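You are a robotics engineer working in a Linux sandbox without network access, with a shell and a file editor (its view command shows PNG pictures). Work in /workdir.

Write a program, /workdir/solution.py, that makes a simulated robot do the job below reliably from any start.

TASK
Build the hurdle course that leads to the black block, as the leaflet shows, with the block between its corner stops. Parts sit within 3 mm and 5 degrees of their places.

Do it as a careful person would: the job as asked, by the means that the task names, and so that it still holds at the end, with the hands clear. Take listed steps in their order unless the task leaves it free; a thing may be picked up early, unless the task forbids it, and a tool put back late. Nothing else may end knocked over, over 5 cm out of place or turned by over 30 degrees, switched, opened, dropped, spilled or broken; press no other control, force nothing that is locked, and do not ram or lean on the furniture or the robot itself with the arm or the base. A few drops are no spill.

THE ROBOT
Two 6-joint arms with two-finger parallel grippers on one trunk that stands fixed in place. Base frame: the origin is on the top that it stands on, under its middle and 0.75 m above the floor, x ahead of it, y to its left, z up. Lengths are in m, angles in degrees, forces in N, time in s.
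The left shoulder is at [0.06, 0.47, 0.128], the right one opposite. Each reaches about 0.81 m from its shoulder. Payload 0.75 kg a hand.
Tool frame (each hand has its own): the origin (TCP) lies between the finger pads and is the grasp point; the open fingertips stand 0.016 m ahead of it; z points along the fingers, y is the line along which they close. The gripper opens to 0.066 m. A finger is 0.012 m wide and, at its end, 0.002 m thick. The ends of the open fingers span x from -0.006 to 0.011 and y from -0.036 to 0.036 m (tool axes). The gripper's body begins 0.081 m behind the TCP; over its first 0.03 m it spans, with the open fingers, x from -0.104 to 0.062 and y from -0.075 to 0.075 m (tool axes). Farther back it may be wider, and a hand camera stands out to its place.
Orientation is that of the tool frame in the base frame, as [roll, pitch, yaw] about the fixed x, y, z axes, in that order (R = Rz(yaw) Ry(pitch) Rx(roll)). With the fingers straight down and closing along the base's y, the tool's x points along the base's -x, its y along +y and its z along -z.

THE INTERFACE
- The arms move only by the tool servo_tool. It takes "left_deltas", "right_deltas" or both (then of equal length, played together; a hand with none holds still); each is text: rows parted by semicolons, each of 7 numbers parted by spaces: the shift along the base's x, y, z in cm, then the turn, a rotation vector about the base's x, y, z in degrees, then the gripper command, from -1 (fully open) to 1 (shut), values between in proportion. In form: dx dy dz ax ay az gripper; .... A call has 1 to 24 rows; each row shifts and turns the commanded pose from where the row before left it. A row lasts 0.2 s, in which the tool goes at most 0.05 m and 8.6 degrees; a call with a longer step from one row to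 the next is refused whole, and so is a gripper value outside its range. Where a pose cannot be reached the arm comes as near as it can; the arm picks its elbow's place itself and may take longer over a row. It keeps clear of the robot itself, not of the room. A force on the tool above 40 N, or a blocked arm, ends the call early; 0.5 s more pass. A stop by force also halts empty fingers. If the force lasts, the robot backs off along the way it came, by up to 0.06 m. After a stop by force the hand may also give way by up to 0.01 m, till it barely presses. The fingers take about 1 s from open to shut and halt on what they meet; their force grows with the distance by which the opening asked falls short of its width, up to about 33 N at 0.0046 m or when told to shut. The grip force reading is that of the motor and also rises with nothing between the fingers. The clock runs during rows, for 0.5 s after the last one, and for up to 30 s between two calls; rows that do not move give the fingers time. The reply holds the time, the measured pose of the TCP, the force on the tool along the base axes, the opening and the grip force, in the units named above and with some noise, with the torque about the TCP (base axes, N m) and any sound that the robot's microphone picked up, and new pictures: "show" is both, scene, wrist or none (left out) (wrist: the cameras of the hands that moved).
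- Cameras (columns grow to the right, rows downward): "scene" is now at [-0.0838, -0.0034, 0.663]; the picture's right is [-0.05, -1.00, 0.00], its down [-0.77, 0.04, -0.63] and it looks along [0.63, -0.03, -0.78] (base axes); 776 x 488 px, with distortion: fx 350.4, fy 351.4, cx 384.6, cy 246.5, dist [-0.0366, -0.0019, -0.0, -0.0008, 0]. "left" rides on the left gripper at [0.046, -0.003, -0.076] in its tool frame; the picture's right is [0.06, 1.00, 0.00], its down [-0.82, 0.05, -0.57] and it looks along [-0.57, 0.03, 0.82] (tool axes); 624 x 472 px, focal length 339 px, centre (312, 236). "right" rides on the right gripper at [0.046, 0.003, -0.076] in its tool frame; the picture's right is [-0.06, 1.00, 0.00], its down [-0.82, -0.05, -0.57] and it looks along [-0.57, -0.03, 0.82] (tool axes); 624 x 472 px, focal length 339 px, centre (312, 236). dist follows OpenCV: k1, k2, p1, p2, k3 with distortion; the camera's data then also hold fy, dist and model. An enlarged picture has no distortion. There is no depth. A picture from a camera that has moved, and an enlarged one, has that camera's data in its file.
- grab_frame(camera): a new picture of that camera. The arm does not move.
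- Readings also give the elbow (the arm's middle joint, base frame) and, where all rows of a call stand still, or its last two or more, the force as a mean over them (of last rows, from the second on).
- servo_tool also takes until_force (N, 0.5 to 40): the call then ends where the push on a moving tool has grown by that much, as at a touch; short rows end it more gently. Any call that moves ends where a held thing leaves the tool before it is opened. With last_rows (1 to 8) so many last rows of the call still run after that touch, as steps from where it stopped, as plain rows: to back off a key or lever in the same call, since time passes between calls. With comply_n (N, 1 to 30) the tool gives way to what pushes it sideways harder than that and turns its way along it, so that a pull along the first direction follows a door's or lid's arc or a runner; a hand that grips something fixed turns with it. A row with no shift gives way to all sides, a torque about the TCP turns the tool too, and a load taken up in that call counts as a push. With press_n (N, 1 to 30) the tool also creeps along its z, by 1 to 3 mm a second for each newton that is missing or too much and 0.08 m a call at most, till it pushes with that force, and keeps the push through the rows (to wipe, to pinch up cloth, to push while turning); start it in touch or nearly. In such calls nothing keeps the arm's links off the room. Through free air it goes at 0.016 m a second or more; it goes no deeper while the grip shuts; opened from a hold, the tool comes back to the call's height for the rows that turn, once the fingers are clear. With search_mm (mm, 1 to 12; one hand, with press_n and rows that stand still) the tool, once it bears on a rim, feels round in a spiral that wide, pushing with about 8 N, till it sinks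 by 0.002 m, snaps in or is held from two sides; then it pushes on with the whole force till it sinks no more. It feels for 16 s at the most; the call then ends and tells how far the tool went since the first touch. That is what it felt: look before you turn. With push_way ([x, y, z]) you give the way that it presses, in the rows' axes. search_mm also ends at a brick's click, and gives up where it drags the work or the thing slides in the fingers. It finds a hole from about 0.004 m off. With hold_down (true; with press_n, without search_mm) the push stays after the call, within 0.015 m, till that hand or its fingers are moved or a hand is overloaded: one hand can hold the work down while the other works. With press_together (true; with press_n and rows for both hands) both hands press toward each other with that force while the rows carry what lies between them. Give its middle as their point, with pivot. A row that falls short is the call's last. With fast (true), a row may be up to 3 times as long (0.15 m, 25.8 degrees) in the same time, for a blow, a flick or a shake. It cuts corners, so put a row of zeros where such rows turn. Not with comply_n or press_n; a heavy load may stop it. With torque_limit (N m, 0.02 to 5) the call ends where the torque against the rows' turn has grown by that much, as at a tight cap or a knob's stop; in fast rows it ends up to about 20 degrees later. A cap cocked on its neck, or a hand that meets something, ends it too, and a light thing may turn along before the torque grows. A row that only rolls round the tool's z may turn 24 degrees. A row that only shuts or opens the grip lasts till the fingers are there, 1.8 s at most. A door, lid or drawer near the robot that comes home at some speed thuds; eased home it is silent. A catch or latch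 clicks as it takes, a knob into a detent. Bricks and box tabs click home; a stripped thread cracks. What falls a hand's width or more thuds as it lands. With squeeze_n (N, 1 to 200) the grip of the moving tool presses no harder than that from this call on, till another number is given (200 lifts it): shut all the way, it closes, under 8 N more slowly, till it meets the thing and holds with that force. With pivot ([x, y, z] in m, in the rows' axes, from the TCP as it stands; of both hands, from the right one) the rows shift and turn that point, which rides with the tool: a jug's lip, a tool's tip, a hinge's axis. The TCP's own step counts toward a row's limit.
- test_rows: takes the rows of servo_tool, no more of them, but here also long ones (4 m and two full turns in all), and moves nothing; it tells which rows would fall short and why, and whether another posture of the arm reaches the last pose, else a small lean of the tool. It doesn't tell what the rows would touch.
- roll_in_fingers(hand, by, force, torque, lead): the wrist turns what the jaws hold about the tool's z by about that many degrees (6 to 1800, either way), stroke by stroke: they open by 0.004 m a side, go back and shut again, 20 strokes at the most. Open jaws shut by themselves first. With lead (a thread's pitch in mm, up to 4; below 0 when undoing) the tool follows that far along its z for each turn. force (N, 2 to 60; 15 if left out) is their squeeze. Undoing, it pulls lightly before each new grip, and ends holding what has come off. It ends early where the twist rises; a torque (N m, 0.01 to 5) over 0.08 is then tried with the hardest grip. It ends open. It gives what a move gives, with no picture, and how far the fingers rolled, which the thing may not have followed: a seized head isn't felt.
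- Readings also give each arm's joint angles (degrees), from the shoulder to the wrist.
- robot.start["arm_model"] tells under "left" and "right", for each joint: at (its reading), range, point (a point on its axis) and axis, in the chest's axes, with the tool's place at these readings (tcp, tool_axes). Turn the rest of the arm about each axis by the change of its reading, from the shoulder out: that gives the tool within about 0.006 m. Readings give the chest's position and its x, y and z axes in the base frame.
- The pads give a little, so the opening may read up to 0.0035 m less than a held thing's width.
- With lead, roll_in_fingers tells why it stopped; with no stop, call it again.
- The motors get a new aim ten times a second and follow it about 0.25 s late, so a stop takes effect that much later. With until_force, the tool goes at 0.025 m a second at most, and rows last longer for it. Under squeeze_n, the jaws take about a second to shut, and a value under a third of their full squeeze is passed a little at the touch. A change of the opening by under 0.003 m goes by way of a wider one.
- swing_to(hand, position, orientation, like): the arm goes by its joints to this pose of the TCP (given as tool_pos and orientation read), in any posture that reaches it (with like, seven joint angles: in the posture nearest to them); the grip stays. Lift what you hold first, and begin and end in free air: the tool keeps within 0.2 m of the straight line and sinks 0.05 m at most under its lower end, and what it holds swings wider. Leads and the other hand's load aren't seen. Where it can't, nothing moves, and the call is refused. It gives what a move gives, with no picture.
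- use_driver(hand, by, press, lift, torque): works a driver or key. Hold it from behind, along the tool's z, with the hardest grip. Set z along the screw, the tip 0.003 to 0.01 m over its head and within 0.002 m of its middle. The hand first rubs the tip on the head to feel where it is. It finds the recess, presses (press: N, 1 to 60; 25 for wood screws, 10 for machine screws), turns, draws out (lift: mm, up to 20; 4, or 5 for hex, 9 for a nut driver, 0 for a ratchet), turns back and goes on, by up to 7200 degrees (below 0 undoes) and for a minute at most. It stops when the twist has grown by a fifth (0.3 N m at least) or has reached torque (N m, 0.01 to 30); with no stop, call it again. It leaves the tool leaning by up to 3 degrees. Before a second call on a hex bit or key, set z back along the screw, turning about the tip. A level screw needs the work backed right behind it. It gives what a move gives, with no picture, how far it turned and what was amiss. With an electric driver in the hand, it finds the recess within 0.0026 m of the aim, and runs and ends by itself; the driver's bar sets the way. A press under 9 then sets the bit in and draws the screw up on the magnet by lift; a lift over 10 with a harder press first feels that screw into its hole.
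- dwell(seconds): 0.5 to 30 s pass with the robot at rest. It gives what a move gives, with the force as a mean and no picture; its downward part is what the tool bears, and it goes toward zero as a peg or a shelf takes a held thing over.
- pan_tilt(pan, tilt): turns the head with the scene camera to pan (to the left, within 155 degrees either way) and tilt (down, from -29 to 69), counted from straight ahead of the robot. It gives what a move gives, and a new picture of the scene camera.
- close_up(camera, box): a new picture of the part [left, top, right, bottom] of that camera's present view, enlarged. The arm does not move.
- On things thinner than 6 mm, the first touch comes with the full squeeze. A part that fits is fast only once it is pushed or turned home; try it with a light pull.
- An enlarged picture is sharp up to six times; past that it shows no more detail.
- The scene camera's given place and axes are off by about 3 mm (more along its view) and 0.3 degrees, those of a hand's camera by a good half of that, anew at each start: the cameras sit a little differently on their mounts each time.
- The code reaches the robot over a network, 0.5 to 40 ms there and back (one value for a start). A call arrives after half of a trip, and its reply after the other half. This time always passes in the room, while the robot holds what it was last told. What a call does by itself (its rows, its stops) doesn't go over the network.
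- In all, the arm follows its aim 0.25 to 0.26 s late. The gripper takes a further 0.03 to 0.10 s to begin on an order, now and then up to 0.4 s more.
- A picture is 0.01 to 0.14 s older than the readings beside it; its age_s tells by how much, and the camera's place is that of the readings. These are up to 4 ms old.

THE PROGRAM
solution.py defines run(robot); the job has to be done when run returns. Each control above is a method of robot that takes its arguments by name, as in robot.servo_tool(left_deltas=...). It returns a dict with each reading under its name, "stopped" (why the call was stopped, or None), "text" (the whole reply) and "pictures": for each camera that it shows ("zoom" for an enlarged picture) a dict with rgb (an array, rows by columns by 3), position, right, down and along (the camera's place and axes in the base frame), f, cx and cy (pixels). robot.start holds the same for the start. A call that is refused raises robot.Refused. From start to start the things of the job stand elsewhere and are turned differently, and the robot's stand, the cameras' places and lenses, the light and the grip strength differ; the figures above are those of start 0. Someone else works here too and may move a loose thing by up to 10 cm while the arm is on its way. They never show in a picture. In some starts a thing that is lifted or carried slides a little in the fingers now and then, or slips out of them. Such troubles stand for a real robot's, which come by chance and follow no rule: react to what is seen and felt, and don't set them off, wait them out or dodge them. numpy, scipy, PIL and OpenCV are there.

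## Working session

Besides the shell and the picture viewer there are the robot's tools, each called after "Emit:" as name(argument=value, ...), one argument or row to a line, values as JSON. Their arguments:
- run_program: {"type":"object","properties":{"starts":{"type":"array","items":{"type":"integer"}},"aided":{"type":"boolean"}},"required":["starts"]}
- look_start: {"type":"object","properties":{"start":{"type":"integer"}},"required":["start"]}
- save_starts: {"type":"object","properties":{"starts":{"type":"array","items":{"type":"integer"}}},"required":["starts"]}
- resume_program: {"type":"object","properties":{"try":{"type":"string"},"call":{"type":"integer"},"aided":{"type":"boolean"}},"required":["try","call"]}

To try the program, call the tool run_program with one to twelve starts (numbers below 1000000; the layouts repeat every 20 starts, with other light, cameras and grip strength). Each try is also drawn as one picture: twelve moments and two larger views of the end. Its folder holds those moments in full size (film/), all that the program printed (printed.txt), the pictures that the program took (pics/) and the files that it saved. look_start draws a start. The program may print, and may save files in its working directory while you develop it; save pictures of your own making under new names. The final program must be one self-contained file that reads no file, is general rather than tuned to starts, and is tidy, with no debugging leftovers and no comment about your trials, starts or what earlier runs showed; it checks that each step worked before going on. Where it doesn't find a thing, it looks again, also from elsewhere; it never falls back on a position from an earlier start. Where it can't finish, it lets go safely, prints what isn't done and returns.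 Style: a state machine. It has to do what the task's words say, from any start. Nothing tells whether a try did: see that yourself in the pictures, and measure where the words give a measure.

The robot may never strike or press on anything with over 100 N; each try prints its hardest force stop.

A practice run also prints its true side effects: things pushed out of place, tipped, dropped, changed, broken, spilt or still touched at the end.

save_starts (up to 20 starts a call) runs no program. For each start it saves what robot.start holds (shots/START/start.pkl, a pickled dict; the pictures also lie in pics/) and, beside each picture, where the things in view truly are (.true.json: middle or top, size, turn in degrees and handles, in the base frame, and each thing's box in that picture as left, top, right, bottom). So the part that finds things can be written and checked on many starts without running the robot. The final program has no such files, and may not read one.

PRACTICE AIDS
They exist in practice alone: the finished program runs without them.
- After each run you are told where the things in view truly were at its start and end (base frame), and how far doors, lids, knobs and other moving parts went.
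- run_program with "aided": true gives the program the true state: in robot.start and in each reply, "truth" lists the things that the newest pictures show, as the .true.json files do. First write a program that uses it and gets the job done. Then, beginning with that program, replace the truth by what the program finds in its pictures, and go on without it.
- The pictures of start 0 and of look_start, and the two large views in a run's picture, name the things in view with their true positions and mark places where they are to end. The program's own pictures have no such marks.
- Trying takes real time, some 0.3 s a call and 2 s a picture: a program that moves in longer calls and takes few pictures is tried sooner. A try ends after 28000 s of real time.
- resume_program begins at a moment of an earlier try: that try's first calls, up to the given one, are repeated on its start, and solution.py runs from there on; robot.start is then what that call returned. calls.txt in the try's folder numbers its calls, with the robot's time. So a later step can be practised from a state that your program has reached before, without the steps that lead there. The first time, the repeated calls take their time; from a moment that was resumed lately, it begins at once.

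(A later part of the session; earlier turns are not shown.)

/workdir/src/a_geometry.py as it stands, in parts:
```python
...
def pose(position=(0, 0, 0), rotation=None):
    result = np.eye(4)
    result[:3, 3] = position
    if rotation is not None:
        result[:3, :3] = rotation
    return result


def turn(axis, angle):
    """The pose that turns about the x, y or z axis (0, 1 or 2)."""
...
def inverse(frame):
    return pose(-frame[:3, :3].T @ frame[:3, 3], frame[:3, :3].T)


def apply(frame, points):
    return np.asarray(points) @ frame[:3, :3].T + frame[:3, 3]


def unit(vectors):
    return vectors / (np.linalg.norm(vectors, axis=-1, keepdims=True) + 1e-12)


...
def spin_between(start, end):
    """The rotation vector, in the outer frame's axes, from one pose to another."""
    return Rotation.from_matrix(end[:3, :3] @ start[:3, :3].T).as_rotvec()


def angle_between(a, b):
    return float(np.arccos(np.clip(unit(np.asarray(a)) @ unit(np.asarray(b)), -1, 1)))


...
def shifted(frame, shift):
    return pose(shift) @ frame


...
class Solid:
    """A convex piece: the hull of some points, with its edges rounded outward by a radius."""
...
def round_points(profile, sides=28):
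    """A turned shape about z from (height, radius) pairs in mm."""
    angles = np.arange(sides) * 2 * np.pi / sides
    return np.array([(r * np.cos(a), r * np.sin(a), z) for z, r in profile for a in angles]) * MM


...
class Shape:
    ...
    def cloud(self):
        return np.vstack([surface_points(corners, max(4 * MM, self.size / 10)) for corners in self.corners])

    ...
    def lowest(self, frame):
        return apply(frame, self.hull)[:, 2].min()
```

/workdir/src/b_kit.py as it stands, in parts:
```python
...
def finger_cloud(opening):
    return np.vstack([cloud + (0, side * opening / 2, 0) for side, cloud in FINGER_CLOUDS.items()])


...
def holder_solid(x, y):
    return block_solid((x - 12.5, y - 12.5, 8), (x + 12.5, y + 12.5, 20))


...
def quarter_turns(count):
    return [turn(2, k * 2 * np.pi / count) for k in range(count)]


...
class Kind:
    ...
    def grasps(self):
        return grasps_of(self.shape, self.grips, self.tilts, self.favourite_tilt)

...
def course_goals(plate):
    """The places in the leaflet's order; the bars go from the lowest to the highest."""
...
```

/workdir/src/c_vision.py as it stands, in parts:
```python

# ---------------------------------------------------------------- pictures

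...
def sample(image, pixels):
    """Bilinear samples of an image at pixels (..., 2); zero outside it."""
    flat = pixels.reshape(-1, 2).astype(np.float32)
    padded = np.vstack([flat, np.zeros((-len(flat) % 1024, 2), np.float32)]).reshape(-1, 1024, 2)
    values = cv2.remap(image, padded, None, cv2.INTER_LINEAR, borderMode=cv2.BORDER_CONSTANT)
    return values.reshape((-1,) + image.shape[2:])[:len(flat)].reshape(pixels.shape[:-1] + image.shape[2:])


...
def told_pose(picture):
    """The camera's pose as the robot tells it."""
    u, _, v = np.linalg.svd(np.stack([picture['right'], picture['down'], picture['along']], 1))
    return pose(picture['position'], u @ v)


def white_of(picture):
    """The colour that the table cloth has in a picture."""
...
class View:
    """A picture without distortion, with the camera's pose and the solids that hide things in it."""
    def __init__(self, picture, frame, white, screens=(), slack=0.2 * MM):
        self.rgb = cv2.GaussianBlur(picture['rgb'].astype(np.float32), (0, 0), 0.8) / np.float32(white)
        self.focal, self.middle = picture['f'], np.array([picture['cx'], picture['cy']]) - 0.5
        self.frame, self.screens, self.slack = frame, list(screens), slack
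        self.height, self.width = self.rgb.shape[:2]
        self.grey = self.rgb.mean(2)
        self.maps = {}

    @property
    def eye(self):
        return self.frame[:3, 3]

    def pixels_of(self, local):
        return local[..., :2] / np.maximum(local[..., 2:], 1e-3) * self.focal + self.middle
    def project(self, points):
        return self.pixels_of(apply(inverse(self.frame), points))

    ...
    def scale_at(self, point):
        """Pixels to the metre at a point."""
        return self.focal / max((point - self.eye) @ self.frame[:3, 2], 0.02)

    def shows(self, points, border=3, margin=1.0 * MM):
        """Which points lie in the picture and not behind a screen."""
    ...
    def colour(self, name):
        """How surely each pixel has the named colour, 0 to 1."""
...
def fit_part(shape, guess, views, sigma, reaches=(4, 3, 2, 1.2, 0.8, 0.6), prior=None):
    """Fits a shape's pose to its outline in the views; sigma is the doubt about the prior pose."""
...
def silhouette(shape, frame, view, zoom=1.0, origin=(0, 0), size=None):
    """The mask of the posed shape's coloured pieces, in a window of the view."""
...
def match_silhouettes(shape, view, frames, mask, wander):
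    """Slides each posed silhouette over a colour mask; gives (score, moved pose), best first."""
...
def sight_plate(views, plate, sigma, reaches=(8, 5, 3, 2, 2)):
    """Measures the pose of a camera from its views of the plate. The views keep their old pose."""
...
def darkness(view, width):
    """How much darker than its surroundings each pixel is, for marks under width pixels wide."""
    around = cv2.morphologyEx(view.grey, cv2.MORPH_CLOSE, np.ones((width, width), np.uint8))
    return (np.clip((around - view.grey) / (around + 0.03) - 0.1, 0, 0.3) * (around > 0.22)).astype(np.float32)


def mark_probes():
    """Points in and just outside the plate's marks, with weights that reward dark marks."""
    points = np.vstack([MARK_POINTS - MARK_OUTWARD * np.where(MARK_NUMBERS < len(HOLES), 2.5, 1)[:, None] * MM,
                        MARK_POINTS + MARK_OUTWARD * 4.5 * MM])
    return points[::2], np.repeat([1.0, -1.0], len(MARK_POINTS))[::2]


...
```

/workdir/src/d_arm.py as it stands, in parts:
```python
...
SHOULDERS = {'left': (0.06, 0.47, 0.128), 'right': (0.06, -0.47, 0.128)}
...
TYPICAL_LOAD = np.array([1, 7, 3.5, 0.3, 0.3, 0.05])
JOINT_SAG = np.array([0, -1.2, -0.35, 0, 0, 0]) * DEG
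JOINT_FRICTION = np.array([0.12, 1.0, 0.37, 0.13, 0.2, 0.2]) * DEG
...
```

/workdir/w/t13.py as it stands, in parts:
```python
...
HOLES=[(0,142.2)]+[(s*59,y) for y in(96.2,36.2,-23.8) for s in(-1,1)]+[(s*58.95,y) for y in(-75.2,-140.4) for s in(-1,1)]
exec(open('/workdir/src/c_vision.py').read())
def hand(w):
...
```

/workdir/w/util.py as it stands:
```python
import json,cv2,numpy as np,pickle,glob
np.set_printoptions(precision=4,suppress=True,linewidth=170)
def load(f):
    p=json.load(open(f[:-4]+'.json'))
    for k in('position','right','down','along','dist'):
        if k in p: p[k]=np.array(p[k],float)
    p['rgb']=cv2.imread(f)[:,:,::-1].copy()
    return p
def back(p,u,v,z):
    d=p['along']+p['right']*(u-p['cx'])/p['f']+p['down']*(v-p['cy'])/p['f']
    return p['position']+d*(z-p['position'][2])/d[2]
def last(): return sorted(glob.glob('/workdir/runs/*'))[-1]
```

```bash
cd /workdir/w && python t5.py
```

```text
005_start0 left
  j 0 err [0.27 0.   0.05] res 0.20  track [0.   0.   0.13] res 0.05 G 0.0 0.0
  j 1 err [-0.06 -0.12 -0.05] res 0.23  track [ 0.19 -0.21  1.  ] res 0.18 G 4.42 8.58
  j 2 err [ 3.93 -0.81 -0.2 ] res 0.49  track [ 0.93 -0.36  0.33] res 0.18 G 3.21 3.65
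  j 3 err [-1.23 -1.25 -0.08] res 0.18  track [-0.03 -1.07  0.1 ] res 0.10 G -0.26 0.26
  j 4 err [-1.05  0.58 -0.07] res 0.32  track [-0.01 -0.33  0.23] res 0.17 G -0.21 0.3
  j 5 err [-0.36 -5.25  0.03] res 0.31  track [-0.02 -0.27  0.2 ] res 0.12 G -0.04 0.05
  X [ 0.0465 -0.0028 -0.076  -0.0001  0.0006 -0.0003] 0.00014473490591204537
005_start0 right
  j 0 err [ 0.07  0.   -0.01] res 0.11  track [0.01 0.   0.11] res 0.07 G 0.0 0.0
  j 1 err [ 0.95 -0.13  0.01] res 0.21  track [-0.41 -0.13  1.04] res 0.35 G 5.18 8.98
  j 2 err [-5.11  1.6  -0.13] res 0.45  track [ 2.17 -0.7   0.39] res 0.23 G 3.38 3.73
  j 3 err [ 0.26 -0.75  0.01] res 0.18  track [ 0.03 -1.18  0.09] res 0.17 G -0.32 0.26
  j 4 err [-0.56 -0.82  0.  ] res 0.31  track [-0.06 -0.61  0.21] res 0.18 G -0.05 0.22
  j 5 err [-1.57 -6.13 -0.06] res 0.20  track [ 0.05 -4.22  0.22] res 0.18 G -0.05 0.05
  X [ 0.0464  0.0027 -0.0761  0.0006  0.0004  0.0006] 0.00014568255802242986
005_start20 left
  j 0 err [0.19 0.   0.07] res 0.20  track [-0.01  0.    0.16] res 0.08 G 0.0 0.0
  j 1 err [-0.28 -0.08 -0.06] res 0.20  track [-0.22 -0.15  0.95] res 0.37 G 4.42 8.56
  j 2 err [ 0.32  0.18 -0.12] res 0.41  track [-0.22 -0.02  0.37] res 0.16 G 3.21 3.65
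  j 3 err [-1.26 -0.97 -0.05] res 0.19  track [-0.05 -0.53  0.16] res 0.12 G -0.26 0.26
  j 4 err [-0.85  0.01 -0.03] res 0.30  track [-0.02 -1.04  0.2 ] res 0.14 G -0.21 0.3
  j 5 err [-0.72 -3.47  0.06] res 0.29  track [-0.04  2.17  0.19] res 0.15 G -0.04 0.05
  X [ 0.0465 -0.0028 -0.0761  0.0002  0.0006 -0.0005] 0.0001482472193595861
005_start20 right
  j 0 err [-0.04  0.    0.13] res 0.21  track [0.   0.   0.12] res 0.08 G 0.0 0.0
  j 1 err [-0.84  0.06  0.09] res 0.32  track [-1.68  0.06  0.91] res 0.46 G 5.17 8.96
  j 2 err [-1.37  0.45  0.21] res 0.61  track [ 3.   -0.96  0.37] res 0.31 G 3.38 3.73
  j 3 err [ 0.42 -0.47  0.02] res 0.20  track [ 0.02 -0.72  0.16] res 0.17 G -0.32 0.26
  j 4 err [ 0.09 -0.77  0.04] res 0.35  track [ 0.05 -1.12  0.18] res 0.18 G -0.05 0.22
  j 5 err [-1.71 -3.07  0.07] res 0.25  track [ 0.03 -2.1   0.24] res 0.21 G -0.05 0.05
  X [ 0.0467  0.0027 -0.0758  0.0009  0.0001  0.0007] 0.0001524871397948385
```

```bash
cd /workdir && sed -i 's/JOINT_SAG = np.array(\[0, -1.2, -0.35, 0, 0, 0\])/JOINT_SAG = np.array([0, -1.2, -0.35, -0.27, -0.24, -0.1])/' src/d_arm.py
cat > src/e_world.py <<'E'
# ---------------------------------------------------------------- what stands on the table

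@dataclass(eq=False)
class Part:
    """A part that has been found, with the head camera's close view of it."""
    kind: Kind
    frame: np.ndarray
    view: View = None

    @property
    def centre(self):
        return apply(self.frame, self.kind.shape.centre)

    @property
    def solids(self):
        return [(solid, self.frame) for solid in self.kind.shape.solids]


def offness(goal, frame):
    """How far (m) and by what angle a part's pose is from a goal."""
    centre, twins = goal.kind.shape.centre, goal.frame @ np.array(goal.kind.symmetries)
    if goal.kind is BAR:
        angle = min(angle_between(frame[:3, 0], way * goal.frame[:3, 0]) for way in (-1, 1))
    else:
        angle = min(np.linalg.norm(spin_between(twin, frame)) for twin in twins)
    return np.linalg.norm(apply(frame, centre) - apply(goal.frame, centre)), angle


class Relief:
    """A height map of the obstacles, widened by a few margins, on a grid of millimetres."""
    CORNER, CELLS = np.array([-0.3, -1.0]), (1200, 2000)
    MARGINS = np.array([0, 1.5, 3, 6, 12]) * MM
    OVERHEAD = np.array([0.8, 1.2, 1.6, 9]) * MM
    LEVEL = 0.1 * MM

    def __init__(self, solids):
        self.heights = np.zeros(self.CELLS, np.uint16)
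        for solid, frame in solids:
            self.draw(solid, frame)
        self.maps = [self.heights]
        for radius in (2, 1, 3, 6):
            disc = np.uint8(np.hypot(*np.mgrid[-radius:radius + 1, -radius:radius + 1]) < radius + 0.2)
            self.maps.append(cv2.dilate(self.maps[-1], disc if radius > 1 else np.ones((3, 3), np.uint8)))

    def draw(self, solid, frame):
        corners = (apply(frame, solid.points)[:, :2] - self.CORNER) / MM
        low = np.clip(corners.min(0) - 3, 0, self.CELLS).astype(int)
        high = np.clip(corners.max(0) + 4, 0, self.CELLS).astype(int)
        x, y = (np.arange(low[k], high[k], dtype=np.float32) * MM + self.CORNER[k] for k in (0, 1))
        top, bottom = np.full((len(x), len(y)), 6.0, np.float32), np.full((len(x), len(y)), -6.0, np.float32)
        for a, b, c, d in solid.planes @ inverse(frame):
            level = (solid.radius * 0.7 - d - a * x[:, None] - b * y) / (c if abs(c) > 1e-6 else 1e-6)
            if c > -1e-6:
                top = np.minimum(top, level)
            else:
                bottom = np.maximum(bottom, level)
        window = self.heights[low[0]:high[0], low[1]:high[1]]
        np.maximum(window, (np.where(top > bottom, top, 0).clip(0) / self.LEVEL + 0.5).astype(np.uint16), out=window)

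    def cells(self, points):
        cells = ((points[..., :2] - self.CORNER.astype(np.float32)) / np.float32(MM) + 0.5).astype(np.int32)
        return cells[..., 0].clip(0, self.CELLS[0] - 1) * self.CELLS[1] + cells[..., 1].clip(0, self.CELLS[1] - 1)

    def room_of(self, points):
        """The widest margin that each set of points (sets, points, 3) keeps; zero if it touches."""
        levels = np.full(len(points), len(self.OVERHEAD))
        cells, heights = self.cells(points).ravel(), points[..., 2].ravel()
        near = np.arange(len(cells))
        for level in reversed(range(len(self.OVERHEAD))):
            near = near[heights[near] < self.maps[level + 1].ravel()[cells[near]] * self.LEVEL + self.OVERHEAD[level]]
            levels[near // points.shape[1]] = level
        return self.MARGINS[levels]

    def room(self, frames, cloud):
        frames = frames.astype(np.float32)
        return self.room_of(cloud.astype(np.float32) @ np.swapaxes(frames[:, :3, :3], 1, 2) + frames[:, None, :3, 3])


def close_view(robot, camera, picture, frame, white, point, half_width, screens=(), slack=0.2 * MM):
    """An enlarged view round a point, half_width (m) to each side of it, from a camera's present place."""
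    height, width = picture['rgb'].shape[:2]
    local = apply(inverse(frame), point)
    depth = max(local[2], 0.03)
    flat = local[:2] / depth
    bend = picture.get('dist', (0, 0))
    middle = flat * (1 + bend[0] * (flat @ flat) + bend[1] * (flat @ flat) ** 2) * picture['f'] + (picture['cx'], picture['cy'])
    half = np.array([width, height]) * np.clip(half_width * picture['f'] / depth / height, 1 / 12, 0.499)
    middle = np.clip(middle, half, np.array([width, height]) - half)
    box = [int(round(value)) for value in (*(middle - half), *(middle + half))]
    return View(robot.close_up(camera=camera, box=box)['pictures']['zoom'], frame, white, screens, slack)


def best_fit(kind, views, guesses, sigma):
    """The guess that fits best after refining, judged by its outline and by its silhouette in the first view."""
    def merit(fit):
        return fit.match + match_silhouettes(kind.shape, views[0], [fit.frame], views[0].colour(kind.shape.colour), 0)[0][0]
    return max((fit_part(kind.shape, guess, views, sigma) for guess in guesses), key=merit)


class World:
    """The plate, the fixtures and the parts, as the head camera finds them."""
    ROBOT = [(Solid(round_points([(0, 60), (600, 60)], 12)), pose((0.01, 0, 0)))]
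    ROBOT += [(Solid(round_points([(0, 112), (25, 112), (135, 60)], 12)), pose((x, y, 0))) for x, y, _ in SHOULDERS.values()]
    LOOSE = np.r_[0.15, 0.15, 0.2, 0.01, 0.01, 0.004]

    def __init__(self, robot):
        self.robot = robot
        self.plate = self.picture = self.camera = self.white = None
        self.floors, self.fixtures, self.parts = [], list(self.ROBOT), []

    def solids(self, without=None):
        return self.floors + self.fixtures + [entry for part in self.parts if part is not without for entry in part.solids]

    def floor_under(self, points):
        """The height of the table, board, plate or rack under each point."""
        heights = np.zeros(len(points))
        for solid, frame in self.floors:
            inside = (abs(apply(inverse(frame), points) - solid.centre)[:, :2] < np.ptp(solid.points, axis=0)[:2] / 2 - MM).all(1)
            heights[inside] = np.maximum(heights[inside], apply(frame, solid.points)[:, 2].max() - 3 * MM * (solid in RACKS))
        return heights

    def settled(self, shape, frame, way=UP):
        """The pose moved along a direction until the shape rests on what is under it."""
        for _ in range(3):
            points = apply(frame, shape.cloud)
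            frame = shifted(frame, -way / way[2] * (points[:, 2] - self.floor_under(points)).min())
        return frame

    # ---- pictures of the head camera

    def look_at(self, point, half_width, screens=()):
        return close_view(self.robot, 'scene', self.picture, self.camera, self.white, point, half_width, screens, 1.2 * MM)

    def overview(self):
        """The head camera's whole view without distortion, with sharper enlargements of the table set in."""
        picture, scale = self.picture, 2.3
        plain = self.robot.grab_frame(camera='scene')['pictures']['scene']['rgb']
        lens = np.array([[picture['f'], 0, picture['cx'] - 0.5], [0, picture['fy'], picture['cy'] - 0.5], [0, 0, 1]])
        focal, size = picture['f'] * scale, (np.array(plain.shape[1::-1]) * scale).astype(int)
        ideal = np.array([[focal, 0, size[0] / 2 - 0.5], [0, focal, size[1] / 2 - 0.5], [0, 0, 1]])
        grid = cv2.initUndistortRectifyMap(lens, np.array(picture['dist'], float), None, ideal, tuple(size), cv2.CV_32FC1)
        whole = View({'rgb': cv2.remap(plain, *grid, cv2.INTER_LINEAR), 'f': focal, 'cx': size[0] / 2, 'cy': size[1] / 2},
                     self.camera, self.white)
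        for y in (0.42, -0.42, 0.0):
            tile = self.look_at(np.array([0.35, y, 0]), 0.235)
            ratio = focal / tile.focal
            warp = np.c_[np.eye(2) * ratio, whole.middle - tile.middle * ratio]
            cv2.warpAffine(tile.rgb, warp, tuple(size), whole.rgb, cv2.INTER_LINEAR, cv2.BORDER_TRANSPARENT)
        return whole

    # ---- the things that stay

    def find_plate(self, pan, tilt):
        """Turns the head, finds the plate by its marks and calibrates the head camera on it."""
        self.picture = self.robot.pan_tilt(pan=pan, tilt=tilt)['pictures']['scene']
        self.camera, self.white = told_pose(self.picture), white_of(self.picture)
        view, cell = self.overview(), 2 * MM
        ground = np.stack(np.meshgrid(np.arange(-0.1, 0.8, cell), np.arange(-0.7, 0.7, cell), PLATE_TOP, indexing='ij'), -1)[:, :, 0]
        dark = cv2.GaussianBlur(sample(darkness(view, 25), view.project(ground)), (0, 0), 0.8)
        probes, weights = mark_probes()
        found = []
        for yaw in np.arange(0, 360, 2) * DEG:
            stencil = np.zeros((181, 181), np.float32)
            np.add.at(stencil, tuple(np.round(apply(turn(2, yaw), probes)[:, :2] / cell + 90).astype(int).T), weights)
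            _, score, _, (column, row) = cv2.minMaxLoc(cv2.matchTemplate(dark, stencil, cv2.TM_CCORR))
            found.append((score, pose((*ground[row + 90, column + 90, :2], 0)) @ turn(2, yaw)))
        plate = max(found, key=lambda entry: entry[0])[1]
        views = [self.look_at(apply(plate, (0, y, PLATE_TOP)), 0.1) for y in (-0.085, 0.085)]
        sighting = sight_plate(views, plate, np.r_[np.full(3, 0.03), np.full(3, 0.02)], (14, 10, 6, 4, 2, 2))
        if sighting.match < 0.6 or sighting.count < 100:
            return False
        drift = self.camera @ inverse(sighting.frame)
        self.plate = pose((*apply(drift @ plate, (0, 0, 0))[:2], 0)) @ turn(2, np.arctan2(*(drift @ plate)[1::-1, 0]))
        self.camera = self.plate @ inverse(plate) @ sighting.frame
        self.floors = [(PLATE.solids[0], self.plate)]
        return True

    def find_upright(self, shape, view, mask, area, yaws):
        """The best place for a big upright thing within an area (low x, high x, low y, high y) of the plate's frame."""
        seeds = [self.plate @ pose((x, y, 0)) for x in np.arange(*area[:2], 0.08) for y in np.arange(*area[2:], 0.08)]
        found = [(0.0, None)]
        for seed in seeds:
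            if sample(mask, view.project(apply(seed, shape.cloud[::7]))).mean() > 0.3:
                found.append(match_silhouettes(shape, view, [seed @ turn(2, yaw * DEG) for yaw in yaws], mask, 0.06)[0])
        score, frame = max(found, key=lambda entry: entry[0])
        if score < 0.45:
            return None
        frame = match_silhouettes(shape, view, [frame @ turn(2, yaw * DEG) for yaw in range(-6, 7, 2)], mask, 0.02)[0][1]
        return fit_part(shape, frame, [view], np.r_[1e-4, 1e-4, 0.05, 0.01, 0.01, 1e-5], (12, 8, 5, 3, 2)).frame

    def find_fixtures(self):
        """Finds the kit boards with their holders, and the things that stand at the back."""
        view = self.overview()
        view.screens = list(self.floors)
        wood = view.colour('wood').copy()
        filled = cv2.morphologyEx(wood, cv2.MORPH_CLOSE, np.ones((35, 35), np.uint8))
        for side in (-1, 1):
            board = self.find_upright(BOARD, view, filled, (-0.12, 0.17, *sorted((side * 0.2, side * 0.5))), range(-45, 45, 9))
            if board is None:
                continue
            layouts = [(name, board @ quarter) for name in HOLDERS for quarter in quarter_turns(4)]
            name, board = min(layouts, key=lambda entry: sample(filled * 0 + cv2.blur(wood, (9, 9)), view.project(
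                apply(entry[1], np.array([(x, y, 14) for x, y in HOLDERS[entry[0]]]) * MM))).mean())
            self.floors += [(solid, board) for solid in BOARD.solids + (RACKS if name == 'stops' else [])]
            self.fixtures += [(holder_solid(x, y), board) for x, y in HOLDERS[name]]
            filled *= 1 - silhouette(BOARD, board, view)
        for shape, mask, yaws in ((CARTON, filled, (-12, 0, 12)), (LEAFLET, view.colour('paper'), (-12, 0, 12)),
                                  (BOTTLE, view.colour('crimson'), (0,))):
            frame = self.find_upright(shape, view, mask, (0.12, 0.45, -0.65, 0.65), yaws)
            if frame is not None:
                self.fixtures += [(solid, frame) for solid in shape.solids]

    # ---- the parts

    def lying_guesses(self, kind, view, point):
        """All resting poses of a kind that put its centre where a view shows a point."""
        pixel, guesses = view.project(point), []
        floor = self.floor_under(view.ground(pixel, 0.02)[None])[0]
        for frame in kind.resting_turns:
            centre = apply(frame, kind.shape.centre)
            guesses.append(shifted(frame, view.ground(pixel, floor + centre[2] - kind.shape.lowest(frame)) - centre))
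        return guesses

    def identify(self, kind, view, point, wander):
        """The part of a kind that a view shows near a point, or None."""
        shape = kind.shape
        ranked = match_silhouettes(shape, view, self.lying_guesses(kind, view, point), view.colour(shape.colour), wander)
        if ranked[0][0] < 0.3:
            return None
        way = unit(view.eye - point)
        fit = best_fit(kind, [view], [self.settled(shape, frame, way) for _, frame in ranked[:8]], self.LOOSE)
        if fit.match < 0.42 or fit.count < 15:
            return None
        return Part(kind, self.settled(shape, fit.frame, way), view)

    def unexplained(self, kind, view):
        """Points of the kind's colour in a view, with their extent, that no known thing accounts for; biggest first."""
        shape = kind.shape
        known = np.zeros((view.height, view.width), np.uint8)
        for part in self.parts:
            if part.kind is kind:
                known |= silhouette(shape, part.frame, view)
        mask = view.colour(shape.colour) * (1 - cv2.dilate(known, np.ones((7, 7), np.uint8)))
        thin = np.ones((13, 13) if kind is BLOCK else (3, 3), np.uint8)
        _, _, boxes, middles = cv2.connectedComponentsWithStats(cv2.morphologyEx(np.uint8(mask > 0.5), cv2.MORPH_OPEN, thin))
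        spots = []
        for box, middle in sorted(zip(boxes[1:], middles[1:]), key=lambda entry: -entry[0][4]):
            point = view.ground(middle, 0.02)
            scale = view.scale_at(point)
            least = 0.0025 if kind is BLOCK else 0.00006
            if least < box[4] / scale ** 2 < 0.03 and np.linalg.norm(point[:2]) < 0.95 and point[0] > -0.1:
                spots.append((point, max(box[2:4]) / scale))
        return mask, spots

    def find_part(self, kind, view):
        """Finds one more part of a kind in an overview and adds it."""
        mask, spots = self.unexplained(kind, view)
        view.screens = self.fixtures
        for point, extent in spots:
            wander = kind.shape.size if kind is BAR else max(extent / 2, 0.01)
            score, frame = match_silhouettes(kind.shape, view, self.lying_guesses(kind, view, point), mask, wander)[0]
            centre = apply(frame, kind.shape.centre)
            if score > 0.3 and view.shows(apply(frame, kind.shape.cloud)).mean() > 0.3:
                close = self.look_at(centre, kind.shape.size * 1.2, self.solids())
                for part in self.parts:
                    if part.kind is kind:
                        close.colour(kind.shape.colour)[silhouette(kind.shape, part.frame, close) > 0] = 0
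                part = self.identify(kind, close, centre, 0.012)
                if part:
                    self.parts.append(part)
                    return True
        return False

    def coverage(self, part, view):
        """The share of a part's visible bulk that has its colour in a view (1 if it is hidden)."""
        shape = part.kind.shape
        points = np.vstack([solid.centre + (solid.points - solid.centre) * share for share in (0.3, 0.6)
                            for solid in shape.solids if solid.coloured and solid is not PEG])
        points = apply(part.frame, points)
        view.screens = self.fixtures + [entry for other in self.parts if other is not part for entry in other.solids]
        seen = view.shows(points)
        return sample(view.colour(shape.colour), view.project(points[seen])).mean() if seen.mean() > 0.2 else 1.0

    def part_in(self, goal):
        """The known part that sits in a goal, or None."""
        for part in self.parts:
            if part.kind is goal.kind:
                distance, angle = offness(goal, part.frame)
                if distance < 2.5 * MM and angle < 4.5 * DEG:
                    return part
        return None

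    def survey(self, goals):
        """Forgets the parts that are gone and looks for all that are missing."""
        view = self.overview()
        self.parts = [part for part in self.parts if self.coverage(part, view) > 0.6]
        for kind in sorted(KINDS, key=lambda kind: -kind.shape.size * (kind is not BAR)):
            for goal in goals:
                if goal.kind is kind and self.missing(kind) and not self.part_in(goal):
                    self.find_seated(goal, view)
            while self.missing(kind) and self.find_part(kind, view):
                pass

    def missing(self, kind):
        return sum(part.kind is kind for part in self.parts) < kind.count

    def find_seated(self, goal, view):
        """Adds the part that sits in or close to a goal, if the overview shows one there."""
        part = Part(goal.kind, goal.frame)
        if 0.6 < self.coverage(part, view) and view.shows(part.centre[None])[0]:
            part.view = self.look_at(part.centre, goal.kind.shape.size * 1.2, self.solids())
            fit = fit_part(goal.kind.shape, goal.frame, [part.view], np.r_[0.02, 0.02, 0.1, 0.004, 0.004, 0.0005])
            if fit.match > 0.55:
                self.parts.append(Part(goal.kind, fit.frame, part.view))
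E
python - <<'E'
s=open('/workdir/src/c_vision.py').read()
s=s.replace('''        self.grey = self.rgb.mean(2)
        self.maps = {}

''','''        self.maps = {}

    @cached_property
    def grey(self):
        return self.rgb.mean(2)

''')
open('/workdir/src/c_vision.py','w').write(s)
E
cat > w/build.py <<'E'
import sys,glob
src=[open(f).read().strip('\n') for f in sorted(glob.glob('/workdir/src/*.py'))]
text='\n\n\n'.join(src)+'\n'
open('/workdir/w/core.py','w').write(text)
if len(sys.argv)>1 and sys.argv[1]=='final': open('/workdir/solution.py','w').write(text)
elif len(sys.argv)>1: open('/workdir/solution.py','w').write(text+'\n\n'+open(f'/workdir/w/{sys.argv[1]}.py').read())
print(len(text.splitlines()),'lines')
E
cat > w/collect.py <<'E'
import pickle
def run(robot):
    for side,s in(('left',1),('right',-1)):
        robot.swing_to(hand=side,position=[0.1,0.72*s,0.28],orientation=[180,0,180+60*s])
    r=robot.pan_tilt(pan=0,tilt=52); L=[r]
    for j in range(3):
        for i in range(5):
            x=95+i*117; y=150+j*74
            L.append(robot.close_up(camera='scene',box=[x,y,x+130,y+82]))
    L.append(robot.close_up(camera='scene',box=[20,40,400,279])); L.append(robot.close_up(camera='scene',box=[370,40,750,279])); L.append(robot.close_up(camera='scene',box=[40,200,400,426])); L.append(robot.close_up(camera='scene',box=[370,200,730,426]))
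    pickle.dump(dict(start=robot.start,log=L),open('mosaic.pkl','wb'))
E
python w/build.py collect && python -c "
import time;t=time.time()
import sys;sys.path.insert(0,'w')
from core import *
print(time.time()-t, len(BODY_CLOUD), len(finger_cloud(.03)))
for k in KINDS:
    t=time.time(); print(k.name,len(k.grasps.frames),len(k.resting_turns),len(k.shape.cloud),round(time.time()-t,2))
"
```

```text
1322 lines
0.30159568786621094 728 776
corner stop 440 144 214 0.16
block 115 180 786 0.11
blue post 398 144 412 0.2
yellow post 428 144 396 0.2
green post 432 144 324 0.18
start cone 432 216 268 0.18
bar 72 120 210 0.08
```

Emit:
run_program(
  starts=[22,24,29,30,34,37,38,39],
)

```text
start 22: the program ran to its end; ended at 9 s after 22 calls; force stops 0; side effects: none; picture: runs/007_start22/film.png
truly, at the start (base frame, m): corner stop middle [0.468, -0.193, 0.023], turned -90.0 degrees; corner stop middle [0.468, -0.256, 0.023], turned -90.0 degrees; corner stop middle [0.468, -0.32, 0.023], turned -90.0 degrees; block middle [0.494, 0.046, 0.038], turned -89.0 degrees; hurdle post middle [0.46, 0.465, 0.067], turned -90.0 degrees; hurdle post middle [0.39, 0.465, 0.067], turned -90.0 degrees; striped bar middle [0.273, -0.369, 0.014], turned 99.0 degrees; hurdle post middle [0.46, 0.38, 0.053], turned -90.0 degrees; hurdle post middle [0.39, 0.38, 0.053], turned -90.0 degrees; striped bar middle [0.266, -0.132, 0.006], turned -91.0 degrees; hurdle post middle [0.426, 0.529, 0.03], turned -20.0 degrees; hurdle post middle [0.49, 0.293, 0.038], turned -69.0 degrees; striped bar middle [0.533, -0.421, 0.006], turned 174.0 degrees; start cone middle [0.57, -0.305, 0.023], turned -145.0 degrees; course plate middle [0.33, 0.05, 0.009], turned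 -90.0 degrees; cardboard obstacle middle [0.619, -0.021, 0.1], turned -89.0 degrees
truly, at the end (base frame, m): corner stop middle [0.468, -0.193, 0.023], turned -90.0 degrees; corner stop middle [0.468, -0.256, 0.023], turned -90.0 degrees; corner stop middle [0.468, -0.32, 0.023], turned -90.0 degrees; corner stop middle [0.474, -0.485, 0.007], turned 126.0 degrees; block middle [0.494, 0.046, 0.038], turned -89.0 degrees; hurdle post middle [0.46, 0.465, 0.067], turned -90.0 degrees; hurdle post middle [0.39, 0.465, 0.067], turned -90.0 degrees; striped bar middle [0.273, -0.369, 0.014], turned 99.0 degrees; hurdle post middle [0.46, 0.38, 0.053], turned -90.0 degrees; hurdle post middle [0.39, 0.38, 0.053], turned -90.0 degrees; striped bar middle [0.266, -0.132, 0.006], turned -91.0 degrees; hurdle post middle [0.426, 0.529, 0.03], turned -20.0 degrees; hurdle post middle [0.49, 0.293, 0.038], turned -69.0 degrees; striped bar middle [0.533, -0.421, 0.006], turned 174.0 degrees; start cone middle [0.57, -0.305, 0.023], turned -145.0 degrees

start 24: the program ran to its end; ended at 8 s after 22 calls; force stops 0; side effects: none; picture: runs/007_start24/film.png
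truly, at the start (base frame, m): corner stop middle [0.418, -0.243, 0.023], turned -90.0 degrees; corner stop middle [0.418, -0.306, 0.023], turned -90.0 degrees; corner stop middle [0.418, -0.37, 0.023], turned -90.0 degrees; corner stop middle [0.418, -0.433, 0.023], turned -90.0 degrees; block middle [0.441, -0.062, 0.038], turned -76.0 degrees; hurdle post middle [0.413, 0.449, 0.067], turned -90.0 degrees; hurdle post middle [0.343, 0.449, 0.067], turned -90.0 degrees; striped bar middle [0.284, -0.453, 0.014], turned -164.0 degrees; hurdle post middle [0.413, 0.364, 0.053], turned -90.0 degrees; hurdle post middle [0.343, 0.364, 0.053], turned -90.0 degrees; striped bar middle [0.387, -0.172, 0.006], turned -78.0 degrees; hurdle post middle [0.412, 0.069, 0.03], turned 53.0 degrees; hurdle post middle [0.287, 0.395, 0.038], turned -158.0 degrees; striped bar middle [0.275, -0.255, 0.014], turned -178.0 degrees; start cone middle [0.353, -0.464, 0.031], turned 133.0 degrees; course plate middle [0.28, 0.0, 0.009], turned -90.0 degrees
truly, at the end (base frame, m): corner stop middle [0.418, -0.243, 0.023], turned -90.0 degrees; corner stop middle [0.418, -0.306, 0.023], turned -90.0 degrees; corner stop middle [0.418, -0.37, 0.023], turned -90.0 degrees; corner stop middle [0.418, -0.433, 0.023], turned -90.0 degrees; block middle [0.441, -0.062, 0.038], turned -76.0 degrees; hurdle post middle [0.413, 0.449, 0.067], turned -90.0 degrees; hurdle post middle [0.343, 0.449, 0.067], turned -90.0 degrees; striped bar middle [0.284, -0.453, 0.014], turned -164.0 degrees; hurdle post middle [0.413, 0.364, 0.053], turned -90.0 degrees; hurdle post middle [0.343, 0.364, 0.053], turned -90.0 degrees; striped bar middle [0.387, -0.172, 0.006], turned -78.0 degrees; hurdle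 post middle [0.412, 0.069, 0.03], turned 53.0 degrees; hurdle post middle [0.287, 0.395, 0.038], turned -158.0 degrees; striped bar middle [0.275, -0.255, 0.014], turned -178.0 degrees; start cone middle [0.353, -0.464, 0.031], turned 133.0 degrees

start 29: the program ran to its end; ended at 9 s after 22 calls; force stops 0; side effects: none; picture: runs/007_start29/film.png
truly, at the start (base frame, m): corner stop middle [0.468, -0.243, 0.023], turned -90.0 degrees; corner stop middle [0.468, -0.306, 0.023], turned -90.0 degrees; corner stop middle [0.456, -0.407, 0.022], turned -165.0 degrees; corner stop middle [0.46, -0.447, 0.018], turned 41.0 degrees; block middle [0.485, 0.04, 0.038], turned 163.0 degrees; hurdle post middle [0.439, 0.446, 0.067], turned -87.0 degrees; hurdle post middle [0.369, 0.443, 0.067], turned -87.0 degrees; striped bar middle [0.414, -0.176, 0.006], turned -80.0 degrees; hurdle post middle [0.443, 0.361, 0.053], turned -87.0 degrees; hurdle post middle [0.373, 0.358, 0.053], turned -87.0 degrees; striped bar middle [0.335, -0.291, 0.02], turned -90.0 degrees; hurdle post middle [0.292, 0.269, 0.038], turned -35.0 degrees; hurdle post middle [0.526, -0.053, 0.03], turned 52.0 degrees; striped bar middle [0.282, -0.385, 0.014], turned -119.0 degrees; start cone middle [0.551, -0.424, 0.013], turned 94.0 degrees; course plate middle [0.33, 0.0, 0.009], turned -90.0 degrees
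truly, at the end (base frame, m): corner stop middle [0.468, -0.243, 0.023], turned -90.0 degrees; corner stop middle [0.468, -0.306, 0.023], turned -90.0 degrees; corner stop middle [0.456, -0.407, 0.022], turned -165.0 degrees; corner stop middle [0.46, -0.447, 0.018], turned 41.0 degrees; block middle [0.485, 0.04, 0.038], turned 163.0 degrees; hurdle post middle [0.439, 0.446, 0.067], turned -87.0 degrees; hurdle post middle [0.369, 0.443, 0.067], turned -87.0 degrees; striped bar middle [0.414, -0.176, 0.006], turned -80.0 degrees; hurdle post middle [0.443, 0.361, 0.053], turned -87.0 degrees; hurdle post middle [0.373, 0.358, 0.053], turned -87.0 degrees; striped bar middle [0.335, -0.291, 0.02], turned -90.0 degrees; hurdle post middle [0.292, 0.269, 0.038], turned -35.0 degrees; hurdle post middle [0.526, -0.053, 0.03], turned 52.0 degrees; striped bar middle [0.282, -0.385, 0.014], turned -119.0 degrees; start cone middle [0.551, -0.424, 0.013], turned 94.0 degrees

start 30: the program ran to its end; ended at 8 s after 22 calls; force stops 0; side effects: none; picture: runs/007_start30/film.png
truly, at the start (base frame, m): corner stop middle [0.41, -0.117, 0.007], turned 85.0 degrees; corner stop middle [0.418, -0.306, 0.023], turned -90.0 degrees; corner stop middle [0.418, -0.37, 0.023], turned -90.0 degrees; block middle [0.431, 0.069, 0.038], turned 27.0 degrees; hurdle post middle [0.359, 0.448, 0.067], turned -84.0 degrees; hurdle post middle [0.289, 0.44, 0.067], turned -84.0 degrees; striped bar middle [0.244, -0.197, 0.014], turned 68.0 degrees; hurdle post middle [0.368, 0.363, 0.053], turned -84.0 degrees; hurdle post middle [0.298, 0.356, 0.053], turned -84.0 degrees; striped bar middle [0.285, -0.29, 0.02], turned -90.0 degrees; hurdle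 post middle [0.46, 0.458, 0.03], turned -9.0 degrees; hurdle post middle [0.239, 0.356, 0.038], turned -22.0 degrees; striped bar middle [0.297, -0.512, 0.006], turned -94.0 degrees; course plate middle [0.28, 0.0, 0.009], turned -90.0 degrees; course parts board middle [0.284, 0.354, 0.01], turned -84.0 degrees; cardboard obstacle middle [0.569, -0.071, 0.1], turned -89.0 degrees
truly, at the end (base frame, m): corner stop middle [0.41, -0.117, 0.007], turned 85.0 degrees; corner stop middle [0.418, -0.306, 0.023], turned -90.0 degrees; corner stop middle [0.418, -0.37, 0.023], turned -90.0 degrees; corner stop middle [0.376, -0.492, 0.014], turned 101.0 degrees; block middle [0.431, 0.069, 0.038], turned 27.0 degrees; hurdle post middle [0.359, 0.448, 0.067], turned -84.0 degrees; hurdle post middle [0.289, 0.44, 0.067], turned -84.0 degrees; striped bar middle [0.244, -0.197, 0.014], turned 68.0 degrees; hurdle post middle [0.368, 0.363, 0.053], turned -84.0 degrees; hurdle post middle [0.298, 0.356, 0.053], turned -84.0 degrees; striped bar middle [0.285, -0.29, 0.02], turned -90.0 degrees; hurdle post middle [0.46, 0.458, 0.03], turned -9.0 degrees; hurdle post middle [0.239, 0.356, 0.038], turned -22.0 degrees; striped bar middle [0.297, -0.512, 0.006], turned -94.0 degrees; start cone middle [0.482, -0.496, 0.023], turned 105.0 degrees
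truly, parts that move: cardboard flap turns from 0 (shut) to 150 (open) degrees: -0 at the start, -0 to -0 on the way, -0 at the end

start 34: the program ran to its end; ended at 9 s after 22 calls; force stops 0; side effects: none; picture: runs/007_start34/film.png
truly, at the start (base frame, m): corner stop middle [0.418, -0.193, 0.023], turned -90.0 degrees; corner stop middle [0.418, -0.256, 0.023], turned -90.0 degrees; corner stop middle [0.418, -0.32, 0.023], turned -90.0 degrees; corner stop middle [0.393, -0.401, 0.018], turned 80.0 degrees; block middle [0.441, -0.038, 0.038], turned -92.0 degrees; hurdle post middle [0.38, 0.466, 0.067], turned -92.0 degrees; hurdle post middle [0.31, 0.468, 0.067], turned -92.0 degrees; striped bar middle [0.516, -0.285, 0.006], turned 137.0 degrees; hurdle post middle [0.378, 0.381, 0.053], turned -92.0 degrees; hurdle post middle [0.308, 0.383, 0.053], turned -92.0 degrees; striped bar middle [0.212, -0.254, 0.014], turned -177.0 degrees; hurdle post middle [0.247, 0.441, 0.038], turned 152.0 degrees; hurdle post middle [0.431, 0.039, 0.03], turned -35.0 degrees; striped bar middle [0.231, -0.424, 0.013], turned 36.0 degrees; start cone middle [0.48, -0.381, 0.023], turned -35.0 degrees; course plate middle [0.28, 0.05, 0.009], turned -90.0 degrees
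truly, at the end (base frame, m): corner stop middle [0.418, -0.193, 0.023], turned -90.0 degrees; corner stop middle [0.418, -0.256, 0.023], turned -90.0 degrees; corner stop middle [0.418, -0.32, 0.023], turned -90.0 degrees; corner stop middle [0.393, -0.401, 0.018], turned 80.0 degrees; block middle [0.441, -0.038, 0.038], turned -92.0 degrees; hurdle post middle [0.38, 0.466, 0.067], turned -92.0 degrees; hurdle post middle [0.31, 0.468, 0.067], turned -92.0 degrees; striped bar middle [0.516, -0.285, 0.006], turned 137.0 degrees; hurdle post middle [0.378, 0.381, 0.053], turned -92.0 degrees; hurdle post middle [0.308, 0.383, 0.053], turned -92.0 degrees; striped bar middle [0.212, -0.254, 0.014], turned -177.0 degrees; hurdle post middle [0.247, 0.441, 0.038], turned 152.0 degrees; hurdle post middle [0.431, 0.039, 0.03], turned -35.0 degrees; striped bar middle [0.231, -0.424, 0.013], turned 36.0 degrees; start cone middle [0.48, -0.381, 0.023], turned -35.0 degrees

start 37: the program ran to its end; ended at 8 s after 22 calls; force stops 0; side effects: none; picture: runs/007_start37/film.png
truly, at the start (base frame, m): corner stop middle [0.468, -0.193, 0.023], turned -90.0 degrees; corner stop middle [0.468, -0.256, 0.023], turned -90.0 degrees; corner stop middle [0.468, -0.32, 0.023], turned -90.0 degrees; corner stop middle [0.538, -0.448, 0.007], turned 162.0 degrees; block middle [0.484, -0.041, 0.038], turned -2.0 degrees; hurdle post middle [0.469, 0.457, 0.067], turned -90.0 degrees; hurdle post middle [0.399, 0.458, 0.067], turned -90.0 degrees; striped bar middle [0.299, -0.13, 0.006], turned -87.0 degrees; hurdle post middle [0.468, 0.372, 0.053], turned -90.0 degrees; hurdle post middle [0.398, 0.373, 0.053], turned -90.0 degrees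; striped bar middle [0.569, -0.261, 0.01], turned -102.0 degrees; hurdle post middle [0.308, 0.335, 0.038], turned -20.0 degrees; hurdle post middle [0.435, 0.285, 0.038], turned -168.0 degrees; striped bar middle [0.277, -0.374, 0.014], turned -55.0 degrees; start cone middle [0.307, -0.459, 0.023], turned 97.0 degrees; course plate middle [0.33, 0.05, 0.009], turned -90.0 degrees
truly, at the end (base frame, m): corner stop middle [0.468, -0.193, 0.023], turned -90.0 degrees; corner stop middle [0.468, -0.256, 0.023], turned -90.0 degrees; corner stop middle [0.468, -0.32, 0.023], turned -90.0 degrees; corner stop middle [0.538, -0.448, 0.007], turned 162.0 degrees; block middle [0.484, -0.041, 0.038], turned -2.0 degrees; hurdle post middle [0.469, 0.457, 0.067], turned -90.0 degrees; hurdle post middle [0.399, 0.458, 0.067], turned -90.0 degrees; striped bar middle [0.299, -0.13, 0.006], turned -87.0 degrees; hurdle post middle [0.468, 0.372, 0.053], turned -90.0 degrees; hurdle post middle [0.398, 0.373, 0.053], turned -90.0 degrees; striped bar middle [0.569, -0.261, 0.01], turned -102.0 degrees; hurdle post middle [0.308, 0.335, 0.038], turned -20.0 degrees; hurdle post middle [0.435, 0.285, 0.038], turned -168.0 degrees; striped bar middle [0.277, -0.374, 0.014], turned -55.0 degrees; start cone middle [0.307, -0.459, 0.023], turned 97.0 degrees

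start 38: the program ran to its end; ended at 8 s after 22 calls; force stops 0; side effects: none; picture: runs/007_start38/film.png
truly, at the start (base frame, m): corner stop middle [0.468, -0.193, 0.023], turned -90.0 degrees; corner stop middle [0.468, -0.256, 0.023], turned -90.0 degrees; corner stop middle [0.468, -0.32, 0.023], turned -90.0 degrees; corner stop middle [0.468, -0.431, 0.008], turned 1.0 degrees; block middle [0.49, 0.014, 0.038], turned -98.0 degrees; hurdle post middle [0.434, 0.479, 0.067], turned -86.0 degrees; hurdle post middle [0.364, 0.474, 0.067], turned -86.0 degrees; striped bar middle [0.521, -0.413, 0.006], turned 2.0 degrees; hurdle post middle [0.44, 0.394, 0.053], turned -86.0 degrees; hurdle post middle [0.37, 0.389, 0.053], turned -86.0 degrees; striped bar middle [0.401, -0.437, 0.012], turned 7.0 degrees; hurdle post middle [0.514, 0.097, 0.03], turned 8.0 degrees; hurdle post middle [0.495, 0.185, 0.03], turned 17.0 degrees; striped bar middle [0.303, -0.437, 0.012], turned -14.0 degrees; start cone middle [0.512, -0.126, 0.013], turned -77.0 degrees; course plate middle [0.33, 0.05, 0.009], turned -90.0 degrees
truly, at the end (base frame, m): corner stop middle [0.468, -0.193, 0.023], turned -90.0 degrees; corner stop middle [0.468, -0.256, 0.023], turned -90.0 degrees; corner stop middle [0.468, -0.32, 0.023], turned -90.0 degrees; corner stop middle [0.468, -0.431, 0.008], turned 1.0 degrees; block middle [0.49, 0.014, 0.038], turned -98.0 degrees; hurdle post middle [0.434, 0.479, 0.067], turned -86.0 degrees; hurdle post middle [0.364, 0.474, 0.067], turned -86.0 degrees; striped bar middle [0.521, -0.413, 0.006], turned 2.0 degrees; hurdle post middle [0.44, 0.394, 0.053], turned -86.0 degrees; hurdle post middle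 [0.37, 0.389, 0.053], turned -86.0 degrees; striped bar middle [0.401, -0.437, 0.012], turned 7.0 degrees; hurdle post middle [0.514, 0.097, 0.03], turned 8.0 degrees; hurdle post middle [0.495, 0.185, 0.03], turned 17.0 degrees; striped bar middle [0.303, -0.437, 0.012], turned -14.0 degrees; start cone middle [0.512, -0.126, 0.013], turned -77.0 degrees

start 39: the program ran to its end; ended at 8 s after 22 calls; force stops 0; side effects: none; picture: runs/007_start39/film.png
truly, at the start (base frame, m): corner stop middle [0.461, -0.33, 0.023], turned -99.0 degrees; corner stop middle [0.451, -0.392, 0.023], turned -99.0 degrees; corner stop middle [0.442, -0.455, 0.023], turned -99.0 degrees; corner stop middle [0.46, -0.512, 0.015], turned 81.0 degrees; block middle [0.487, -0.169, 0.038], turned -50.0 degrees; hurdle post middle [0.455, 0.371, 0.067], turned -91.0 degrees; hurdle post middle [0.385, 0.373, 0.067], turned -91.0 degrees; striped bar middle [0.331, -0.302, 0.02], turned -99.0 degrees; hurdle post middle [0.453, 0.287, 0.053], turned -91.0 degrees; hurdle post middle [0.383, 0.288, 0.053], turned -91.0 degrees; striped bar middle [0.322, -0.357, 0.02], turned -99.0 degrees; hurdle post middle [0.301, 0.273, 0.038], turned -54.0 degrees; hurdle post middle [0.487, 0.251, 0.038], turned 25.0 degrees; striped bar middle [0.542, -0.436, 0.006], turned -177.0 degrees; start cone middle [0.346, -0.526, 0.031], turned 118.0 degrees; course parts board middle [0.368, 0.289, 0.01], turned -91.0 degrees
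truly, at the end (base frame, m): corner stop middle [0.461, -0.33, 0.023], turned -99.0 degrees; corner stop middle [0.451, -0.392, 0.023], turned -99.0 degrees; corner stop middle [0.442, -0.455, 0.023], turned -99.0 degrees; corner stop middle [0.46, -0.512, 0.015], turned 81.0 degrees; block middle [0.487, -0.169, 0.038], turned -50.0 degrees; hurdle post middle [0.455, 0.371, 0.067], turned -91.0 degrees; hurdle post middle [0.385, 0.373, 0.067], turned -91.0 degrees; striped bar middle [0.331, -0.302, 0.02], turned -99.0 degrees; hurdle post middle [0.453, 0.287, 0.053], turned -91.0 degrees; hurdle post middle [0.383, 0.288, 0.053], turned -91.0 degrees; striped bar middle [0.322, -0.357, 0.02], turned -99.0 degrees; hurdle post middle [0.301, 0.273, 0.038], turned -54.0 degrees; hurdle post middle [0.487, 0.251, 0.038], turned 25.0 degrees; striped bar middle [0.542, -0.436, 0.006], turned -177.0 degrees; start cone middle [0.346, -0.526, 0.031], turned 118.0 degrees
```

```bash
cd /workdir/w && cat > fake.py <<'E'
import pickle,json,time,sys,glob
from core import *
np.set_printoptions(precision=4,suppress=True,linewidth=170)
class Fake:
    class Refused(Exception): pass
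    def __init__(s,n):
        d=pickle.load(open(glob.glob(f'/workdir/runs/*_start{n}/mosaic.pkl')[-1],'rb')); s.start=d['start']; s.L=d['log']; s.n=0
        s.p=s.L[0]['pictures']['scene']; s.tiles=sorted([r['pictures']['zoom'] for r in s.L[1:]],key=lambda p:p['f'])
    def pan_tilt(s,**k): return s.L[0]
    def grab_frame(s,**k): return s.L[0]
    def close_up(s,camera,box):
        s.n+=1
        p=s.p; K=np.array([[p['f'],0,p['cx']],[0,p['fy'],p['cy']],[0,0,1]]); c=cv2.undistortPoints(np.array(box,float).reshape(2,1,2),K,np.array(p['dist'],float))[:,0]
        f=776/(c[1,0]-c[0,0]); cx=-c[0,0]*f; cy=244-c[:,1].mean()*f
        K0=K.copy(); K0[:2,2]-=.5
        g=cv2.initUndistortRectifyMap(K0,np.array(p['dist'],float),None,np.array([[f,0,cx-.5],[0,f,cy-.5],[0,0,1]]),(776,488),cv2.CV_32FC1)
        im=cv2.remap(p['rgb'],*g,cv2.INTER_LINEAR)
        for t in s.tiles:
            r=f/t['f']; src=t['rgb'] if r>0.8 else cv2.GaussianBlur(t['rgb'],(0,0),0.35/r)
            cv2.warpAffine(src,np.array([[r,0,cx-.5-(t['cx']-.5)*r],[0,r,cy-.5-(t['cy']-.5)*r]]),(776,488),im,cv2.INTER_LINEAR,cv2.BORDER_TRANSPARENT)
        return {'pictures':{'zoom':dict(p,rgb=im,f=f,cx=cx,cy=cy)}}
def truth(n):
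    T={}
    for c in('scene','left','right'):
        t=json.load(open(f'/workdir/shots/{n%20}/pics/000_{c}.true.json')); t=t if isinstance(t,list) else t['things']
        for x in t:
            if 'centre' in x: T[(x['name'],)+tuple(x['centre'])]=x
    return list(T.values())
def overlay(view,solids,col=(0,255,0),im=None):
    if im is None: im=(view.rgb[:,:,::-1]*200).clip(0,255).astype('u1').copy()
    for s,f in solids:
        P=apply(f,s.points)
        if (apply(inverse(view.frame),P)[:,2]>0.01).all():
            cv2.polylines(im,[cv2.convexHull((view.project(P).clip(-9e4,9e4)*16).astype('i4'))],True,col,1,cv2.LINE_AA,4)
    return im
E
cat > ts.py <<'E'
from fake import *
ims=[]
for n in map(int,sys.argv[1:]):
    R=Fake(n); W=World(R); t=time.time(); ok=W.find_plate(0,52); t1=time.time(); W.find_fixtures(); t2=time.time()
    G=course_goals(W.plate); W.survey(G); t3=time.time(); k=len(W.parts); W.survey(G)
    print(n,ok,W.plate[:2,3],'%.1f'%(np.arctan2(W.plate[1,0],W.plate[0,0])/DEG),'times %.1f %.1f %.1f %.1f'%(t1-t,t2-t1,t3-t2,time.time()-t3),'pics',R.n,'parts',k,len(W.parts),'fix',len(W.fixtures))
    T=truth(n); pl=[x for x in T if x['name']=='course plate']; off=np.r_[W.plate[:2,3]-pl[0]['centre'][:2],0] if pl else np.r_[W.plate[:2,3]-(np.round((W.plate[:2,3]-[.03,0])/.05)*.05+[.03,0]),0]
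    o=[]
    for p in W.parts:
        x=min(T,key=lambda x:np.linalg.norm(p.centre-off-x['centre'])); e=(p.centre-off-x['centre'])/MM
        tilt=angle_between(p.frame[:3,2],UP)/DEG
        if np.linalg.norm(e)>2.5 or (p.kind is not BAR and abs(tilt-x['tilt'])>4): o.append('   %s %s e=%s tilt %.0f/%d'%(p.kind.name,p.centre.round(3),e.round(1),tilt,x['tilt']))
    print('\n'.join(o))
    v=W.overview(); im=overlay(v,W.floors+W.fixtures,(255,255,0)); overlay(v,[e for p in W.parts for e in p.solids],im=im)
    ims.append(im[130:830,180:1600])
    for p in W.parts: p.view=None
    pickle.dump((W.plate,W.camera,[(KINDS.index(p.kind),p.frame) for p in W.parts],W.floors,W.fixtures),open(f'world{n}.pkl','wb'))
cv2.imwrite('a.png',np.vstack(ims[:2]))
for k in range(0,len(ims),2): cv2.imwrite(f'o{k//2}.png',np.vstack(ims[k:k+2]))
E
python ts.py 29 30
```

```text
29 True [ 0.3286 -0.0035] -0.1 times 0.8 1.7 9.3 6.3 pics 18 parts 4 4 fix 18
   corner stop [ 0.454 -0.449  0.023] e=[-5.1  1.6  5. ] tilt 17/32
30 True [ 0.2803 -0.0044] -0.0 times 0.6 1.4 8.9 3.1 pics 23 parts 9 9 fix 19
   blue post [0.291 0.438 0.066] e=[ 1.4  2.1 -1.2] tilt 1/0
   bar [ 0.288 -0.297  0.016] e=[ 2.9 -2.3 -4.4] tilt 9/5
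```

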